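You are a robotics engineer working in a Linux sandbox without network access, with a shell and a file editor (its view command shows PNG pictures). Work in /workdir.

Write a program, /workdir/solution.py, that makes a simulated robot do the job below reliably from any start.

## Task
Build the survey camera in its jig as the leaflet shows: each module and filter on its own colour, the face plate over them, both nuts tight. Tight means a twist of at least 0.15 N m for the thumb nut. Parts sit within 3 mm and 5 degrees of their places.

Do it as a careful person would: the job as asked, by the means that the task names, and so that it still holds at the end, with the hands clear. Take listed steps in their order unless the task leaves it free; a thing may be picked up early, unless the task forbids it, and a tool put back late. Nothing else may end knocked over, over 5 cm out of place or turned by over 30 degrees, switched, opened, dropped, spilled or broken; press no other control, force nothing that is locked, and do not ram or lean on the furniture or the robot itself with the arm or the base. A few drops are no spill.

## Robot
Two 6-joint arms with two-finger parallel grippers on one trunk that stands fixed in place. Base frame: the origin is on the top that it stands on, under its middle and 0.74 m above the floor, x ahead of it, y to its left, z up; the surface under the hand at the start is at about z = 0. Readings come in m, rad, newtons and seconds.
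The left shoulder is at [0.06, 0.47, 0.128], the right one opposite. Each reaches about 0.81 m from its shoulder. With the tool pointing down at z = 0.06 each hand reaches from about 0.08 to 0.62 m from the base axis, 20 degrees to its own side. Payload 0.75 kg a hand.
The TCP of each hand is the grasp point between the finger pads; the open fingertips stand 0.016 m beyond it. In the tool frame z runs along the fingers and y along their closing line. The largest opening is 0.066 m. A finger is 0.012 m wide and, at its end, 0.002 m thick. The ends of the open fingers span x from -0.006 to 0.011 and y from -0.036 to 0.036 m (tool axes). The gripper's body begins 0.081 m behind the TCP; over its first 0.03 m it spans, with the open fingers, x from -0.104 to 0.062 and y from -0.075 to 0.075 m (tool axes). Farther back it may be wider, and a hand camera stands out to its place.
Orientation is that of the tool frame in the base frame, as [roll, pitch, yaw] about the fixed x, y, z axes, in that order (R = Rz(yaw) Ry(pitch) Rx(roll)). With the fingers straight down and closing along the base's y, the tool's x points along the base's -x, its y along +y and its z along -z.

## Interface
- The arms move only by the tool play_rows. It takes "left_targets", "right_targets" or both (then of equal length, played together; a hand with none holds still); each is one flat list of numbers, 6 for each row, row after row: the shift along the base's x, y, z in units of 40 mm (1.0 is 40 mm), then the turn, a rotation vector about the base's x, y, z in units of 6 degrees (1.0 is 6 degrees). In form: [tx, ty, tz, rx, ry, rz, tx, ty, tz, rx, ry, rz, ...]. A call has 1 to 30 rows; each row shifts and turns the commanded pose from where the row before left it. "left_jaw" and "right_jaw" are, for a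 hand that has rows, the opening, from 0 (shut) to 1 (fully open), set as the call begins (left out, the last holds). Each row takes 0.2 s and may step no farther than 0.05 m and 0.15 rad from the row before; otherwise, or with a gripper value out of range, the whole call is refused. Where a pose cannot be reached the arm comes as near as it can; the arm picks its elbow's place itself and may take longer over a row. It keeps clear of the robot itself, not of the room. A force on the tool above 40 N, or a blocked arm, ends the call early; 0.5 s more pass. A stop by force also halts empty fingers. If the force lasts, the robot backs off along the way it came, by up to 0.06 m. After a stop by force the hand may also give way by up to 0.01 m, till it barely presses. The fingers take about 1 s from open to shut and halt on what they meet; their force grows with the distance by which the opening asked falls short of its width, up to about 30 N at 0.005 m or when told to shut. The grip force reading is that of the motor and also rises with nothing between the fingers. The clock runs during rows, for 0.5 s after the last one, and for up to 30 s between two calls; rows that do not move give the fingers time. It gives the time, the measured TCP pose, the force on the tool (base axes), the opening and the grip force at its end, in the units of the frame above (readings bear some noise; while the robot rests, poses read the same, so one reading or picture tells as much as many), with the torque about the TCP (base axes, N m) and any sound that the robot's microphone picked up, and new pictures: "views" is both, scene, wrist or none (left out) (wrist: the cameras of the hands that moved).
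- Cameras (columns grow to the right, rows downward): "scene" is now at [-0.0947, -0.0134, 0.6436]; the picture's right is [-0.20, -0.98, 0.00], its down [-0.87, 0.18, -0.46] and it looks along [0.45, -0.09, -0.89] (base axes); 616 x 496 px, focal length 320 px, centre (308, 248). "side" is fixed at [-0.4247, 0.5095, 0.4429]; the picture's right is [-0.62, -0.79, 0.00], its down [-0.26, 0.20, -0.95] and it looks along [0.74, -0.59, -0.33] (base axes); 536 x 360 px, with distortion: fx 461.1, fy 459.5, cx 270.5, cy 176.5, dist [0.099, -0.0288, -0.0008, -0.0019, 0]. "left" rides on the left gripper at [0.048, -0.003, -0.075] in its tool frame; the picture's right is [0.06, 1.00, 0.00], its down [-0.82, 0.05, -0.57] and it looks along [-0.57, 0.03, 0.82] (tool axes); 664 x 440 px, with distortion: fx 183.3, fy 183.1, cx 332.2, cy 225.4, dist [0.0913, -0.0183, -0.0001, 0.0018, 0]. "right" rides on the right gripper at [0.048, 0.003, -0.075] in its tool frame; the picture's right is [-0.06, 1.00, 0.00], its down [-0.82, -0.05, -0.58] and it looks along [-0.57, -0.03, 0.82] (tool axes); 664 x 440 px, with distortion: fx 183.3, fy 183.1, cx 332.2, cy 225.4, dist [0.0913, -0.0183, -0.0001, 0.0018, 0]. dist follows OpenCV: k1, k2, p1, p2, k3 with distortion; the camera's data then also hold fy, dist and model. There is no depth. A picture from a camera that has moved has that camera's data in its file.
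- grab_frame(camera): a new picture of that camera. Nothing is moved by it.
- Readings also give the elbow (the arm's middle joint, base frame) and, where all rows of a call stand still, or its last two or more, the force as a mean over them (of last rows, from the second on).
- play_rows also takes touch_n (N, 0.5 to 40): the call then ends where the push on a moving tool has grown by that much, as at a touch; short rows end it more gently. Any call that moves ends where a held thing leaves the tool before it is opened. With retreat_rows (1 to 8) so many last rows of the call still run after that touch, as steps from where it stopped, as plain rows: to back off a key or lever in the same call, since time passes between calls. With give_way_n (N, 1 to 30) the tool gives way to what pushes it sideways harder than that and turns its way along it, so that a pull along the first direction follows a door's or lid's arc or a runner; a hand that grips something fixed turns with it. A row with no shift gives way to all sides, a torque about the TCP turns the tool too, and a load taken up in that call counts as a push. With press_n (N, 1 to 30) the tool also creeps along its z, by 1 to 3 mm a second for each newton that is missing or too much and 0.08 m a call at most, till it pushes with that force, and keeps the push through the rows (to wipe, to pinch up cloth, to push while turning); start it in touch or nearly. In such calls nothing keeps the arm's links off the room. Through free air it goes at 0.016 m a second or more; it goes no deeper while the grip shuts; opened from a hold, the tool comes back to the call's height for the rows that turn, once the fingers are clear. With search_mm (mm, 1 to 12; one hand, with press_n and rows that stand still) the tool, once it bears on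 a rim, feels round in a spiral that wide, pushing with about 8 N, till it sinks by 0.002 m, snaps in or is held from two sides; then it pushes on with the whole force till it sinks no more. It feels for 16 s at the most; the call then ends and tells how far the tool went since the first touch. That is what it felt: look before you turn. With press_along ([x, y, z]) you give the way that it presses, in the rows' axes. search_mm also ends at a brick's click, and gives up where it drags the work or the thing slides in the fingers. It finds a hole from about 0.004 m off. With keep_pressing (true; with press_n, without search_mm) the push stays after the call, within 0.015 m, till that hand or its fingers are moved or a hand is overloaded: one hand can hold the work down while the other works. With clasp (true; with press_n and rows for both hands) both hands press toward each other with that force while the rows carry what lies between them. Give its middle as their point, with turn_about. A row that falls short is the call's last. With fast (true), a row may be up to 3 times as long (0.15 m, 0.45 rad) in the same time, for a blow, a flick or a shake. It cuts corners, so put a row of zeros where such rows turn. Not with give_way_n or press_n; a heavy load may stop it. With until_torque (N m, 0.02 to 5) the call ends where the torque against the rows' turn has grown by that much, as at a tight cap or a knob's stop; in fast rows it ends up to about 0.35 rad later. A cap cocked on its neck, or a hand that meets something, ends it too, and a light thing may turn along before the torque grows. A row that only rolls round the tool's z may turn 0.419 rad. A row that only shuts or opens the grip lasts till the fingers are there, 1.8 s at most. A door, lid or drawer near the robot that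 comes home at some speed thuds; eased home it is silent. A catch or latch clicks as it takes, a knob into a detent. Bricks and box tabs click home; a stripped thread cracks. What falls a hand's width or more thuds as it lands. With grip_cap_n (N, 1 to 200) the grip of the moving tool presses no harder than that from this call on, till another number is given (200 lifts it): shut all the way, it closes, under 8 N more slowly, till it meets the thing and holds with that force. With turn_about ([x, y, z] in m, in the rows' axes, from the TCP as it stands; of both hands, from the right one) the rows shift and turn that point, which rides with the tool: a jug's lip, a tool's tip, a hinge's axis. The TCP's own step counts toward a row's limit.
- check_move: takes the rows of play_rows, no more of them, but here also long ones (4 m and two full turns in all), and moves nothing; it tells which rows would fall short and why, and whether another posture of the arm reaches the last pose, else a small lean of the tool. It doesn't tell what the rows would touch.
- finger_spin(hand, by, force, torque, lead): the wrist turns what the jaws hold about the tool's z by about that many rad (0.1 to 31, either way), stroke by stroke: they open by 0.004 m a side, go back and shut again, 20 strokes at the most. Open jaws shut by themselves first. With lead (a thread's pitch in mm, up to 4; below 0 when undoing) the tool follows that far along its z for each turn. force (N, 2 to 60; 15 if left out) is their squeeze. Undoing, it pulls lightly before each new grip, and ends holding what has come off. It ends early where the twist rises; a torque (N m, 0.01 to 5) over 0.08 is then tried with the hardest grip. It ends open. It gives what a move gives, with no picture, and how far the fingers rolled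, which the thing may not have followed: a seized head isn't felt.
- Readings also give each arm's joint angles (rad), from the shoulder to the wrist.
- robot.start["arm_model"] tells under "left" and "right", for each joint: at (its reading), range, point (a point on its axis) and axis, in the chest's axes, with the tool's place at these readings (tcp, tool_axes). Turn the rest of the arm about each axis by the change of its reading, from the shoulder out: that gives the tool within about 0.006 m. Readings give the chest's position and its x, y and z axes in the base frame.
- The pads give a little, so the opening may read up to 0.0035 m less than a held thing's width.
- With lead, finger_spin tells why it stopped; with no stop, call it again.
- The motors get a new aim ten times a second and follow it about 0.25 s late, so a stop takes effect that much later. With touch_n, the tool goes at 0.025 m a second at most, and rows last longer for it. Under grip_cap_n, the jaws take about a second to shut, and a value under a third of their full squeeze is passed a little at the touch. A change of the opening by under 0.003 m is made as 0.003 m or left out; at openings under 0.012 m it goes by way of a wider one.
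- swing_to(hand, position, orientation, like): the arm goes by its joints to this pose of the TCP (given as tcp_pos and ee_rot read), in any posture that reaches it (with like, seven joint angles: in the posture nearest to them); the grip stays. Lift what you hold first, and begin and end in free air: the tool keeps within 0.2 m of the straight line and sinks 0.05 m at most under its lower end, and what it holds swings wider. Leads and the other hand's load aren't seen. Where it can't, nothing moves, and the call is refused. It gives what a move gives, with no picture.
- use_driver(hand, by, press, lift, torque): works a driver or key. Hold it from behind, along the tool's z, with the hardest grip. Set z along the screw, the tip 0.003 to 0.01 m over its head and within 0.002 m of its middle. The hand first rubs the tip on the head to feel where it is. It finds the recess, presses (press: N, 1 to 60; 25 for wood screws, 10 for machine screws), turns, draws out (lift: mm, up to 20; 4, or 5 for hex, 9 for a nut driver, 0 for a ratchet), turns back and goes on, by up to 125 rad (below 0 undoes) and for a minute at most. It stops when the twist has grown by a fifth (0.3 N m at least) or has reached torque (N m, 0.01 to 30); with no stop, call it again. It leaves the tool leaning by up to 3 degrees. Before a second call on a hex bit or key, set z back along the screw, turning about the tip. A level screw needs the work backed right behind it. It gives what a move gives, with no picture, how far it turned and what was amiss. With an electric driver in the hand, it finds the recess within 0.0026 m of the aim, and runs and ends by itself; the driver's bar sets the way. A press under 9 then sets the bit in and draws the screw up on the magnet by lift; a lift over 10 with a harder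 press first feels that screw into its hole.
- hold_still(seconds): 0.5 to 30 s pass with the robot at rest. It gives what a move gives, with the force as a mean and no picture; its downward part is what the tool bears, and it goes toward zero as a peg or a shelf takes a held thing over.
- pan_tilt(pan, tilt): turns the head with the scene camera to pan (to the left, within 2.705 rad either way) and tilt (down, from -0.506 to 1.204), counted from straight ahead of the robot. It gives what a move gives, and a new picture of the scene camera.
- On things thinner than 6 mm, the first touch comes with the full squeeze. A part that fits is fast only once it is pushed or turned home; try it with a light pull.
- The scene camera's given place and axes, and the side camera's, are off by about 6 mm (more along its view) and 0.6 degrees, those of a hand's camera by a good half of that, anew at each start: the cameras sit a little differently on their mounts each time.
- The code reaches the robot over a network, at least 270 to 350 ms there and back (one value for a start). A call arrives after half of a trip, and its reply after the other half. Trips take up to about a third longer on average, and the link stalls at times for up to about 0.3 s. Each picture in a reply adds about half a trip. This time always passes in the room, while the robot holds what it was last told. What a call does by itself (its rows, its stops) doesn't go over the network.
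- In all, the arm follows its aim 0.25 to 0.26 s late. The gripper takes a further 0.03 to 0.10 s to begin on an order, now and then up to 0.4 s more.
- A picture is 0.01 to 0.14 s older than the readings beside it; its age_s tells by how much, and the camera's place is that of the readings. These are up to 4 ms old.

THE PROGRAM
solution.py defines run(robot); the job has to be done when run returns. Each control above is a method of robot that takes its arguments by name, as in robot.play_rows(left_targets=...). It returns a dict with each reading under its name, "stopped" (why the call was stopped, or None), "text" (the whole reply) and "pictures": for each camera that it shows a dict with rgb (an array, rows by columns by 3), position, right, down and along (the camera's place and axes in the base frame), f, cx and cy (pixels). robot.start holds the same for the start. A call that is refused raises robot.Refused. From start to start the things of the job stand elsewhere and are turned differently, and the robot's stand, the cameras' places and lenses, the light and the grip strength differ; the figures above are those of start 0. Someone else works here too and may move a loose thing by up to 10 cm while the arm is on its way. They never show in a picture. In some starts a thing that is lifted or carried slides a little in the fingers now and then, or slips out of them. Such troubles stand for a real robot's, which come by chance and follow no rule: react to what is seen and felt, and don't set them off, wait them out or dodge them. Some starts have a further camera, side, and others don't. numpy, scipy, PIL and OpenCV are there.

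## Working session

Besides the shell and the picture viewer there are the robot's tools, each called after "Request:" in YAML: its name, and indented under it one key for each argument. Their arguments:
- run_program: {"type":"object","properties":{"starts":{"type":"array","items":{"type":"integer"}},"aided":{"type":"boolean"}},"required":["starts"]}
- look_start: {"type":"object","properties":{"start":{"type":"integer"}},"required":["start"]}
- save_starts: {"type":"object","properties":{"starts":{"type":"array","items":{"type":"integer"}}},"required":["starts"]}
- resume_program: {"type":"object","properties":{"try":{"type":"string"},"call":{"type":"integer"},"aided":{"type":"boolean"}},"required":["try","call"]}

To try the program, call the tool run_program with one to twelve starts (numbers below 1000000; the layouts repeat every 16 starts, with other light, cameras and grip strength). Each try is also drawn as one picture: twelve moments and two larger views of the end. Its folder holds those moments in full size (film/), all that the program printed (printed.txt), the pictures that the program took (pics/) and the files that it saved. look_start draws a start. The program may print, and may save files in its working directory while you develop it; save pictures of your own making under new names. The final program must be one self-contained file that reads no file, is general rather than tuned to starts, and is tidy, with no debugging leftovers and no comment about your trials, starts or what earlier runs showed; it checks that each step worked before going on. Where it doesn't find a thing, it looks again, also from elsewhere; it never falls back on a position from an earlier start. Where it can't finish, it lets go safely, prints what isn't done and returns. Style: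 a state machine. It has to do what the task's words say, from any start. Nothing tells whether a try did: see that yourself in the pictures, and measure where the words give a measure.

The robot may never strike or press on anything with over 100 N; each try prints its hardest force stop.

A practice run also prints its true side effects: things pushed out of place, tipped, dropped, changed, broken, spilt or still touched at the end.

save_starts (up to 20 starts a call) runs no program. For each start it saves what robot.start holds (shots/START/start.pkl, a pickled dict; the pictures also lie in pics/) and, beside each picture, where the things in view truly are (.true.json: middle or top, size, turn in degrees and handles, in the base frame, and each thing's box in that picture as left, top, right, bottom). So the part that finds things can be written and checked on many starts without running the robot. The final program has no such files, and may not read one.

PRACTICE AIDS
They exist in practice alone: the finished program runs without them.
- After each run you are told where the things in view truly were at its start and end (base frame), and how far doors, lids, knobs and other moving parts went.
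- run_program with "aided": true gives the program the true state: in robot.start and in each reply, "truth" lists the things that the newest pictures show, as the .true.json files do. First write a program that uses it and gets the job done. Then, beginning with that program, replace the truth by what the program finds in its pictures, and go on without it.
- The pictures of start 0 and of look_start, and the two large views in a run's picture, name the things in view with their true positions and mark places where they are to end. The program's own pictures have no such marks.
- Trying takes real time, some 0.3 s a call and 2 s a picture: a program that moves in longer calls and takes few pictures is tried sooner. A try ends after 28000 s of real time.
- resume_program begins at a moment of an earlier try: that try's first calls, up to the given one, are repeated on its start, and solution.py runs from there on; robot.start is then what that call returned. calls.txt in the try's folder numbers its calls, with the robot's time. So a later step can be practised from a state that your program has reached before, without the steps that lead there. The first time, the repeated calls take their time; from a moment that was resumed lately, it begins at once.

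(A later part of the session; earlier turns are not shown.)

```bash
cd /workdir && ls && cat build.sh && wc -l src/* && cat src/h_job.py
```

```text
__pycache__
build.sh
dev
pics
runs
shots
solution.py
src
start0
view
#!/bin/bash
cd /workdir
if [ "$1" = final ]; then cat src/[a-z]_*.py > solution.py; else cat src/[a-z]_*.py dev/trace.py $1 > solution.py; fi
python -m pyflakes solution.py 2>/dev/null; python -c "import ast;ast.parse(open('solution.py').read())"; wc -l solution.py
   87 src/a_geometry.py
   95 src/b_shapes.py
  108 src/c_parts.py
  208 src/d_vision.py
  225 src/e_survey.py
  330 src/f_arm.py
  290 src/g_bench.py
  567 src/h_job.py
 1910 total


# ----------------------------------------------------------------------------- the job

PRESS = 6 * MM                       # a command this far below the stud's tip gives some 2 N
FIRST_TURN = 1.6                     # rad
QUICK_TURN = 34                      # so much turning cannot yet bring a nut to its seat
MOST_TURN = 70
LEAD = 0.8 * MM / (2 * np.pi)        # of the thread, per rad
SEATED_TWIST = 0.11                  # readings in N m; they include the friction of the wrist
ASKED_TWIST = 0.15
ENOUGH_TWIST = 0.18                  # if three pulls reach it, each from a new hold
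FULL_TWIST = 0.28
PULL_STEP = 0.025                    # rad
MOST_VISITS = 12                     # of one state for one part
GAZES = ((0, 1.1), (0.35, 1.15), (-0.35, 1.15), (0, 0.9))
LOOKOUTS = ((0.26, 0.05), (0.36, 0.25), (0.12, 0.2), (0.36, 0.5))
CLOSE = (5, 4, 3, 2, 1.5, 1.5)       # pixels searched across each edge, round by round
FIRM_HOLD = (MM, 0.6 * MM, 1.2 * MM, 0.012, 0.02, 0.015)     # how far a held part may shift and turn, in the tool's axes
LOOSE_HOLD = (4 * MM, MM, 5 * MM, 0.02, 0.1, 0.02)


def along(pose, spread):
    """The covariance of a spread that is given in the axes of a pose."""
    root = np.kron(np.eye(2), pose.R) * spread
    return root @ root.T


def trusted(found, count=15):
    return found.share > 0.55 and found.count >= count


class Job:
    """The state machine. Each state is a method that does one step, checks it and returns the next state."""

    def __init__(self, robot):
        self.robot = robot
        self.arms = [Arm(robot, side) for side in ("left", "right")]
        self.bench = Bench(self.arms)
        self.arm = self.arms[0]                  # the arm at work; the other one is parked
        self.part = None                         # the part being built in
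        self.held = None                         # its pose in the tool frame while it is held
        self.taken = None                        # the same as it was when it was taken, or last slid
        self.goal = None                         # its seat in the housing's frame, turned to suit the hand
        self.turned = 0.0                        # how far the nut has been turned on its stud
        self.pulls = []                          # the twists reached on it since it met its seat
        self.misses = 0                          # searches since the part was last seen
        self.visits = Counter()
        self.trouble = ""
        self.mishaps = (Halted, robot.Refused, ValueError)

    def run(self, state):
        while state:
            self.visits[state] += 1
            if self.visits[state] > MOST_VISITS * (2 if state in (self.regrip, self.screw) else 1):
                self.trouble = f"'{state.__name__}' was tried too often"
                state = self.give_up
            try:
                state = state()
            except self.mishaps as stop:
                self.trouble = str(stop)
                state = self.recover

    # moves

    def rise(self):
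        if self.arm.tool.p[2] < TRAVEL - 10 * MM:
            self.arm.line(raised(self.arm.tool))

    def travel(self, target, jaw=None):
        self.rise()
        load = self.held @ wire(self.part.shape, Z, 0.02)[0] if self.held else np.zeros((0, 3))
        path = self.bench.route(self.arm, target, load)
        if path is None:
            raise Halted("no free way for the hand")
        self.arm.follow(path, jaw)

    def park(self):
        rest = stance(0.3, self.arm.chain.shoulder[1], 0.22)
        if np.linalg.norm(self.arm.tool.p - rest.p) > 0.05:
            self.travel(rest)

    def use(self, arm):
        if arm is not self.arm:
            self.park()
            self.arm = arm

    def get_clear(self):
        """Opens the fingers, unless they carry a loose part, and lifts the hand."""
        arm = self.arm
        if self.turned or self.held and arm.width < self.part.kind.width / 2:
            self.held = None
        if not self.held and arm.width > 10 * MM:
            arm.grip(arm.width + 10 * MM)
        arm.line(Pose((*arm.tool.p[:2], max(TRAVEL, arm.tool.p[2])), arm.tool.R))
        arm.anchor()

    def take(self, tool, pose):
        """Goes down to a tool pose, grips the part that lies at pose and lifts it; False if the jaws did not close on it."""
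        arm, kind, opening = self.arm, self.part.kind, self.arm.width
        arm.line(tool.moved(Z * 5 * MM))
        arm.line(tool)
        arm.settle(tool, MM, tries=2)
        if np.linalg.norm(arm.tool.p - tool.p) < 3.5 * MM:
            arm.grip(0)
        if not kind.width - 3 * MM < arm.width < kind.width + 10 * MM:
            self.bench.shunned.append(tool)
            arm.grip(opening)
            return False
        held = arm.tool.inv @ pose
        self.held = self.taken = held.moved(-Y * (held @ (Z * kind.waist))[1])
        self.rise()
        return True

    def over(self, height):
        """The tool pose that holds the part at a height above its seat."""
        return (self.bench.housing @ self.goal).moved(Z * height) @ self.held.inv

    def align(self, height):
        """Brings the held part to a height above its seat by eye; False if the hold is no longer good."""
        for _ in range(3):
            self.arm.line(self.over(height))
            self.arm.settle(self.over(height), 0.6 * MM, self.held.p, tries=2)
            if not self.sight_load():
                return False
            if np.hypot(*self.offset().p[:2]) < 1.1 * MM:
                break
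        return True

    # looking

    def offset(self):
        """The held part's pose, counted from its seat."""
        return (self.bench.housing @ self.goal).inv @ self.arm.tool @ self.held

    def sight_work(self, view, hidden):
        """Updates the housing's pose, from its frames or from the face plate that covers them."""
        bench = self.bench
        plate = next(iter(bench.built(PLATE)), None)
        place = plate.place if plate else Pose()
        shape = plate.shape if plate else bench.work()[0][0]
        others = (bench.work(plate) if plate else bench.work()[1:]) + [self.arm.fingers, *hidden]
        found = fit(view, shape, bench.housing @ place, [2 * MM] * 3 + [0.004, 0.004, 0.015], others,
                    prior=bench.home @ place, reaches=CLOSE)
        if trusted(found, 60):
            bench.housing = found.pose @ place.inv
        return trusted(found, 60)

    def sight_held(self, view):
        """Updates the part's pose in the hand; False if it is gone or about to go."""
        kind, tool = self.part.kind, self.arm.tool
        if self.arm.width < kind.width / 2:
            return False
        shape, before, others = self.part.shape, tool @ self.held, self.bench.work() + [self.arm.fingers]
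        firm = FIRM_HOLD * np.repeat([1, 0.2 if kind is NUT else 1], 3)
        prior = tool @ self.taken if kind is NUT else before      # a nut's outline tells little of its distance
        found = kept = fit(view, shape, before, along(tool, firm), others, prior, reaches=(3, 2, 1.5, 1.5))
        if kept.share < 0.75 or np.linalg.norm(kept.pose.p - before.p) > 2 * MM:
            start = slide_search(view, shape, before, 13 * MM, others, stride=MM, axes=tool.R.T[::2])[0]
            slid = [fit(view, shape, pose, along(tool, LOOSE_HOLD), others, prior, reaches=CLOSE) for pose in (before, start)]
            found = max([kept, *slid], key=lambda found: (found.share + 0.05 * (found is kept)) * found.count ** 0.5)
        if not trusted(found):
            return False
        self.held = tool.inv @ found.pose
        if found is not kept:
            self.taken = self.held
        pad, tip = self.held.inv @ np.array([kind.pad, TIP])
        return tip[2] < kind.top - 3 * MM and np.hypot(*pad[:2]) < (3 * MM if kind is NUT else kind.width / 4 + 2 * MM)

    def sight_load(self):
        """Looks at the held part and the work under it."""
        view = self.arm.look()
        good = self.sight_held(view)
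        self.sight_work(view, [(self.part.shape, self.arm.tool @ self.held)])
        return good

    def sight_loose(self, view, part, radius):
        """The pose of a part that stands upright near where it is thought to be; or None."""
        yaws = {MODULE: np.arange(-40, 41, 10), PLATE: (-4, 0, 4)}.get(part.kind, (0,)) if radius > 20 * MM else (0,)
        others = [self.arm.fingers, *self.bench.work()]
        start, score = slide_search(view, part.shape, part.pose, radius, others, np.array(yaws) * DEG)
        found = fit(view, part.shape, start, [0.01, 0.01, 0.0007, 0.01, 0.01, 0.15], others,
                    prior=Pose(start.p * (1, 1, 0), start.R), reaches=CLOSE)
        return Pose.flat(*found.pose.p, found.pose.yaw) if score > 0.2 and found.share > 0.6 and trusted(found) else None

    def surveys_from_head(self):
        self.park()
        for pan, tilt in GAZES:
            yield Survey(View(self.robot.pan_tilt(pan=pan, tilt=tilt)["pictures"]["scene"]))

    def surveys_from_hands(self):
        for arm in self.arms:
            self.use(arm)
            for x, y in LOOKOUTS:
                self.travel(stance(x, y * np.sign(arm.chain.shoulder[1]), 0.17), OPENING)
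                yield Survey(arm.look(), [arm.fingers])

    def views_of_seat(self):
        """Views of the part's seat, with the housing's pose updated: from where the hand is, then from other sides."""
        arm, bench = self.arm, self.bench
        for swing in (0, 60, -120, 150, -60):
            if swing:
                tool = stance(*(bench.housing @ self.goal.p)[:2], TRAVEL, arm.tool.yaw - np.pi + swing * DEG)
                if bench.rate(arm, tool, OPENING, []) == np.inf:
                    continue
                self.travel(tool)
            view = arm.look()
            self.sight_work(view, [(self.part.shape, bench.housing @ self.goal)])
            yield view

    def sight_nut(self):
        """The nut's pose counted from the tip of its stud, or None if it is not there."""
        for view in self.views_of_seat():
            stud = self.bench.housing @ self.goal
            guess = stud.moved(-Z * min(MM + LEAD * self.turned, 6 * MM))
            found = fit(view, self.part.shape, guess, [2 * MM, 2 * MM, MM] + [0.003] * 3,
                        self.bench.work() + [self.arm.fingers], reaches=CLOSE)
            if trusted(found):
                return stud.inv @ found.pose
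        return None

    # states: getting ready

    def begin(self):
        """Takes both arms out of the head camera's view."""
        for self.arm in self.arms:
            self.arm.anchor()
            self.arm.line(stance(0.3, self.arm.chain.shoulder[1], 0.22), OPENING)
        return self.survey

    def survey(self):
        """Finds the housing, the leaflet and the parts with the head camera; failing the housing, from the hands."""
        bench = self.bench
        for survey in self.surveys_from_head():
            bench.take_stock(survey)
            if bench.leaflet and all(part.pose for part in bench.parts):
                break
        surveys = self.surveys_from_hands()
        while bench.home is None and (survey := next(surveys, None)):
            bench.take_stock(survey)
        if bench.home is None:
            self.trouble = "the housing was not found"
            return self.give_up
        return self.calibrate

    def calibrate(self):
        """Measures the errors of each arm from pictures of the housing and of its own fingers."""
        bench = self.bench
        shape = bench.work()[0][0]
        for arm in self.arms[::-1]:
            self.use(arm)
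            pictures = []
            for tool in bench.vantages(arm):
                self.travel(tool, OPENING)
                view = arm.look()
                pictures.append(view.rgb)
                radius, yaws = (21 * MM, (0,)) if arm.sightings else (48 * MM, (-6, -3, 0, 3, 6))
                start = slide_search(view, shape, bench.home, radius, [arm.fingers], np.array(yaws) * DEG, 3 * MM)[0]
                found = fit(view, shape, start, [0.02] * 3 + [0.1] * 3, [arm.fingers], reaches=(7, *CLOSE))
                if found.share > 0.7 and found.count > 150:
                    arm.sight_housing(view, found, bench.home)
            if len(arm.sightings) < 4 or not arm.sight_fingers(pictures):
                return self.calibrate
            arm.calibrate()
        return self.choose

    # states: fetching a part

    def choose(self):
        """Takes the next part in the leaflet's order: modules, filters, face plate, nuts."""
        self.visits.clear()
        self.bench.shunned, self.turned, self.pulls = [], 0.0, []
        left = self.bench.loose()
        if not left:
            return self.finish
        kind = left[0].kind
        side = 1 if kind is NUT else -np.sign(self.arm.chain.shoulder[1])
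        self.part = min(self.bench.loose(kind), key=lambda part: (part.put_off, side * part.pose.p[1] if part.pose else np.inf))
        return self.approach

    def approach(self):
        """Takes a hand over the part and finds it, and its neighbours, in that hand's picture."""
        bench, part = self.bench, self.part
        plan = part.pose and bench.plan(part, self.arm)
        if not plan or not plan.arm:
            return self.search if part.rough else self.retrieve
        self.use(plan.arm)
        self.travel(raised(plan.tool), part.kind.opening)
        view = self.arm.look()
        pose = self.sight_loose(view, part, 36 * MM)
        for other in bench.loose():
            if other is not part and other.pose and other.rough and np.linalg.norm(other.pose.p - part.pose.p) < 0.11:
                other.pose = self.sight_loose(view, other, 24 * MM) or other.pose
        if pose is None:
            bench.shunned.append(plan.tool)
            return self.search
        part.pose, part.rough = pose, False
        return self.grasp

    def grasp(self):
        """Looks at the part from close by, takes it and lifts it."""
        part, kind = self.part, self.part.kind
        plan = self.bench.plan(part, self.arm)
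        if not plan.arm:
            return self.retrieve
        self.use(plan.arm)
        arm, grasp = self.arm, part.pose.inv @ plan.tool
        self.travel(raised(plan.tool), kind.opening)
        arm.line(plan.tool.moved(Z * 42 * MM))
        pose = self.sight_loose(arm.look(), part, 12 * MM)
        if pose is None:
            return self.approach
        part.pose = pose
        return self.carry if self.take(pose @ grasp, pose) else self.approach

    def carry(self):
        """Checks the hold and takes the part over its seat."""
        bench, part = self.bench, self.part
        if not self.sight_held(self.arm.look()):
            return self.put_down
        best = bench.best_stance(self.arm, part, bench.housing @ bench.seat(part), self.held.inv, True)
        if best.tool is None or (part.kind is NUT and np.arccos(-self.held.R[2, 2]) > 6 * DEG):
            return self.put_down
        self.goal = bench.housing.inv @ best.tool @ self.held
        self.travel(raised(best.tool))
        return self.start_thread if part.kind is NUT else self.seat

    def put_down(self):
        """Sets the part on bare table, for a new hold or for the other arm."""
        arm, bench, part = self.arm, self.bench, self.part
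        if arm.width < part.kind.width / 2:
            self.held = None
            return self.search
        spots = [*bench.way_stations(part, arm.tool.p, 1), *bench.way_stations(part, bench.housing.p * (0.6, 0, 0), 6),
                 *itertools.islice(bench.free_spots(part.kind, arm.tool.p, part), 30)]
        stances = (bench.best_stance(arm, part, spot, grasp) for grasp in landings(part.shape, self.held) for spot in spots)
        tool = next((best.tool for best in stances if best.tool), None)
        if tool is None:
            raise Halted("no room to put the part down")
        spot = tool @ self.held
        self.travel(raised(tool))
        arm.line(spot.moved(Z * 20 * MM) @ self.held.inv)
        self.sight_held(arm.look())
        arm.line(spot.moved(Z * 6 * MM) @ self.held.inv)
        arm.line(spot.moved(-Z * MM) @ self.held.inv, gently=True)
        arm.grip(part.kind.opening)
        self.held, part.pose = None, spot
        self.rise()
        return self.examine if self.visits[self.retrieve] else self.approach

    # states: a part is not where or as it should be

    def search(self):
        """Looks for the part, each time in another way: with the head camera, on the work, from the hands."""
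        part, bench = self.part, self.bench
        part.pose, part.rough, way = None, True, self.misses % 3
        self.misses += 1
        if self.misses > 6:
            self.trouble = f"the {part} was not found"
            return self.give_up
        if way == 1:
            part.pose = bench.housing.moved(Z * 0.05)
            return self.examine
        for survey in self.surveys_from_hands() if way else self.surveys_from_head():
            bench.take_stock(survey)
            if part.pose:
                return self.examine
        return self.search

    def examine(self):
        """Looks from three sides at where the part may be, and finds how it lies."""
        part, bench = self.part, self.bench
        place, surveys = part.pose @ (Z * part.kind.waist), []
        self.use(min(self.arms, key=lambda arm: np.linalg.norm(arm.chain.shoulder - place)))
        for tool in bench.outlooks(self.arm, place):
            self.travel(tool, OPENING)
            surveys.append(Survey(self.arm.look(), [self.arm.fingers]))
        hunt = Hunt(surveys, part.kind, part.paint, bench.around(place, part, 0.3) + bench.fixtures())
        centre, strength = hunt.locate(place, 0.13) if len(surveys) > 1 else (place, 0)
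        if strength > 0.06 and np.linalg.norm(centre - place) > 35 * MM:
            part.pose = Pose(centre - Z * part.kind.waist)
            return self.examine
        pose = hunt.pose(centre) if strength > 0.2 else None
        if pose is None:
            return self.approach if part.pose.p[2] < 4 * MM else self.search
        self.misses, part.rough = 0, False
        off = (bench.housing @ bench.seat(part, pose.p)).inv @ pose
        if pose.lean < 15 * DEG and np.hypot(*off.p[:2]) < 4 * MM and off.p[2] < 3 * MM and self.visits[self.inspect] < 3:
            self.goal = min(twins(part.kind, bench.seat(part, pose.p)), key=lambda seat: abs(wrap((bench.housing @ seat).yaw - pose.yaw)))
            self.travel(stance(*pose.p[:2], TRAVEL, self.arm.tool.yaw - np.pi))
            return self.regrip if part.kind is NUT else self.inspect
        self.turned, self.pulls = 0.0, []
        if pose.lean < 25 * DEG and pose.p[2] < 4 * MM:
            part.pose = Pose.flat(*pose.p[:2], 0, pose.yaw)
            return self.approach
        part.pose = pose
        return self.retrieve

    def retrieve(self):
        """Takes a fallen part such that it can be set down upright, or at least on its side."""
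        part, kind = self.part, self.part.kind
        for opening in (kind.opening, kind.release):
            plan = self.bench.rescue(part, opening)
            if plan.arm:
                self.use(plan.arm)
                self.travel(raised(plan.tool), opening)
                return self.put_down if self.take(plan.tool, part.pose) else self.examine
        if not part.put_off and len(self.bench.loose(kind)) > 1:
            part.put_off = True
            return self.choose
        self.trouble = f"no hand can get at the {part}"
        return self.give_up

    # states: building it in

    def seat(self):
        """Lines the part up over its seat, lowers it in and lets go."""
        arm, bench, part, kind = self.arm, self.bench, self.part, self.part.kind
        arm.line(self.over(kind.entry + (27 * MM if kind is FILTER else 12 * MM)))
        view = arm.look()
        if not self.sight_held(view):
            return self.put_down
        hidden = [(part.shape, arm.tool @ self.held)]
        self.sight_work(view, hidden)
        if kind is FILTER:
            module = bench.module_under(part)
            found = fit(view, module.shape, bench.housing @ module.place, [MM, MM, 0.3 * MM, 0.004, 0.004, 0.03],
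                        bench.work(module) + hidden + [arm.fingers])
            if trusted(found):
                module.place.p[:2] = self.goal.p[:2] = (bench.housing.inv @ found.pose.p)[:2]
        if not self.align(kind.entry + 4 * MM):
            return self.put_down
        depth = -2 * MM
        if kind is MODULE:
            depth = max(depth, bench.housing.p[2] + RIM + 2.5 * MM - (self.over(0) @ TIP)[2])
        for push in (0, 2.5 * MM):
            arm.line(self.over(depth - push), gently=True)
            self.sight_load()
            if self.offset().p[2] < kind.sunk and self.offset().lean < 12 * DEG:
                arm.grip(kind.release)
                self.held = None
                self.rise()
                return self.inspect
            if np.hypot(*self.offset().p[:2]) > 1.6 * MM or self.offset().lean > 4 * DEG:
                break
        return self.seat

    def inspect(self):
        """Checks that the part sits at its seat."""
        bench, part, kind = self.bench, self.part, self.part.kind
        spread, reaches = ([MM] * 3 + [0.02] * 3, (2.5, 1.5, 1.5)) if kind is FILTER else ([2 * MM] * 3 + [0.06] * 3, CLOSE)
        for view in self.views_of_seat():
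            seat = bench.housing @ self.goal
            found = fit(view, part.shape, seat, spread, bench.work() + [self.arm.fingers], reaches=reaches)
            off = seat.inv @ found.pose
            if trusted(found) and np.linalg.norm(off.p) < 3 * MM and off.lean < (2 if kind is PLATE else 5) * DEG:
                if kind is PLATE:
                    bench.housing = found.pose @ self.goal.inv
                part.place = self.goal @ Pose.flat(*off.p[:2], 0, off.yaw) if kind is MODULE else self.goal
                return self.choose
        return self.search

    def start_thread(self):
        """Presses the nut on the tip of its stud and gives it a first turn."""
        arm = self.arm
        arm.unwind()
        self.goal = Pose(self.goal.p, self.bench.housing.R.T @ upright(arm.tool).R @ self.held.R)
        arm.line(self.over(14 * MM))
        if not self.sight_load() or not self.align(4 * MM):
            return self.put_down
        arm.press(max(self.offset().p[2], 0) + PRESS + 1.5 * MM)
        self.sight_load()
        if np.hypot(*self.offset().p[:2]) < 1.5 * MM and self.offset().p[2] < 0.5 * MM:
            self.turned = FIRST_TURN
            arm.wind(FIRST_TURN, 0.1)
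            return self.regrip
        arm.line(self.over(14 * MM))
        return self.start_thread

    def regrip(self):
        """Lets go of the nut on its stud and looks at it; unless it is tight, takes it again on the wrist's axis."""
        arm, bench = self.arm, self.bench
        arm.grip(NUT.opening)
        self.held = None
        arm.unwind()
        nut = self.sight_nut()
        if nut is None:
            return self.search
        around = Pose(bench.housing @ self.goal @ (nut.p * (0.5, 0.5, 1)) + Z * (5 * MM + TIP[2]), upright(arm.tool).R)
        if arm.tool.p[2] > around.p[2] + 15 * MM:
            arm.line(raised(around))
            arm.line(around)
            return self.regrip
        tight = max(self.pulls, default=0) > FULL_TWIST or sum(pull > ENOUGH_TWIST for pull in self.pulls) >= 3
        if tight and nut.p[2] < -3.2 * MM:
            self.part.place = self.goal.moved(Z * nut.p[2])
            self.rise()
            return self.choose
        arm.settle(around, MM, Z * 4 * MM, tries=3)
        arm.grip(0)
        if arm.width < NUT.width - 3 * MM:
            return self.regrip
        if self.turned < 2 * np.pi:
            arm.press(PRESS)
        return self.tighten if self.pulls else self.screw

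    def screw(self):
        """Turns the nut as far as the wrist goes; slowly, and feeling for it, where its seat may be near."""
        arm = self.arm
        while arm.stroke > 0.1:
            quick, before = QUICK_TURN - self.turned > 0.6, arm.stroke
            resisted = arm.wind(min(before, QUICK_TURN - self.turned if quick else 0.6), 0.35 if quick else 0.1)
            self.turned += before - arm.stroke
            if resisted or arm.twist > SEATED_TWIST:
                return self.tighten
        if self.turned > MOST_TURN:
            self.trouble = "a nut does not come to its seat"
            return self.give_up
        return self.regrip

    def tighten(self):
        """Pulls on in small steps, till the twist is well over what is asked or the fingers only slip."""
        arm, twists, peaks = self.arm, [0.0, 0.0], [0.0]
        while arm.stroke > 0 and arm.width > NUT.width - 1.2 * MM and peaks[-1] <= FULL_TWIST:
            arm.roll(-PULL_STEP, PULL_STEP)
            self.turned += PULL_STEP
            twists.append(arm.twist)
            peaks.append(max(peaks[-1], np.mean(twists[-3:])))
            if len(peaks) > 6 and peaks[-1] < SEATED_TWIST and not self.pulls:
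                return self.screw
            if len(peaks) > 20 or sum(peak > ASKED_TWIST for peak in peaks) > 10:
                break
        if peaks[-1] > SEATED_TWIST:
            self.pulls.append(peaks[-1])
        return self.regrip

    # states: ending

    def recover(self):
        """Gets clear after a move that ended early."""
        self.get_clear()
        if self.bench.home is None:
            return self.begin
        if self.part is None:
            return self.calibrate
        return self.regrip if self.turned else self.carry if self.held else self.search

    def finish(self):
        """Takes the hand clear of the finished camera."""
        self.park()
        print("The survey camera is built and both nuts are tight.")

    def give_up(self):
        """Lets go safely, gets clear and tells what is left."""
        print(f"Stopped: {self.trouble}. Not done:", ", ".join(map(str, self.bench.loose())))
        try:
            self.get_clear()
            if self.held:
                self.put_down()
            self.park()
        except self.mishaps as stop:
            print(f"The {self.arm.side} hand could not get clear: {stop}")


def run(robot):
    job = Job(robot)
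    job.run(job.begin)
```

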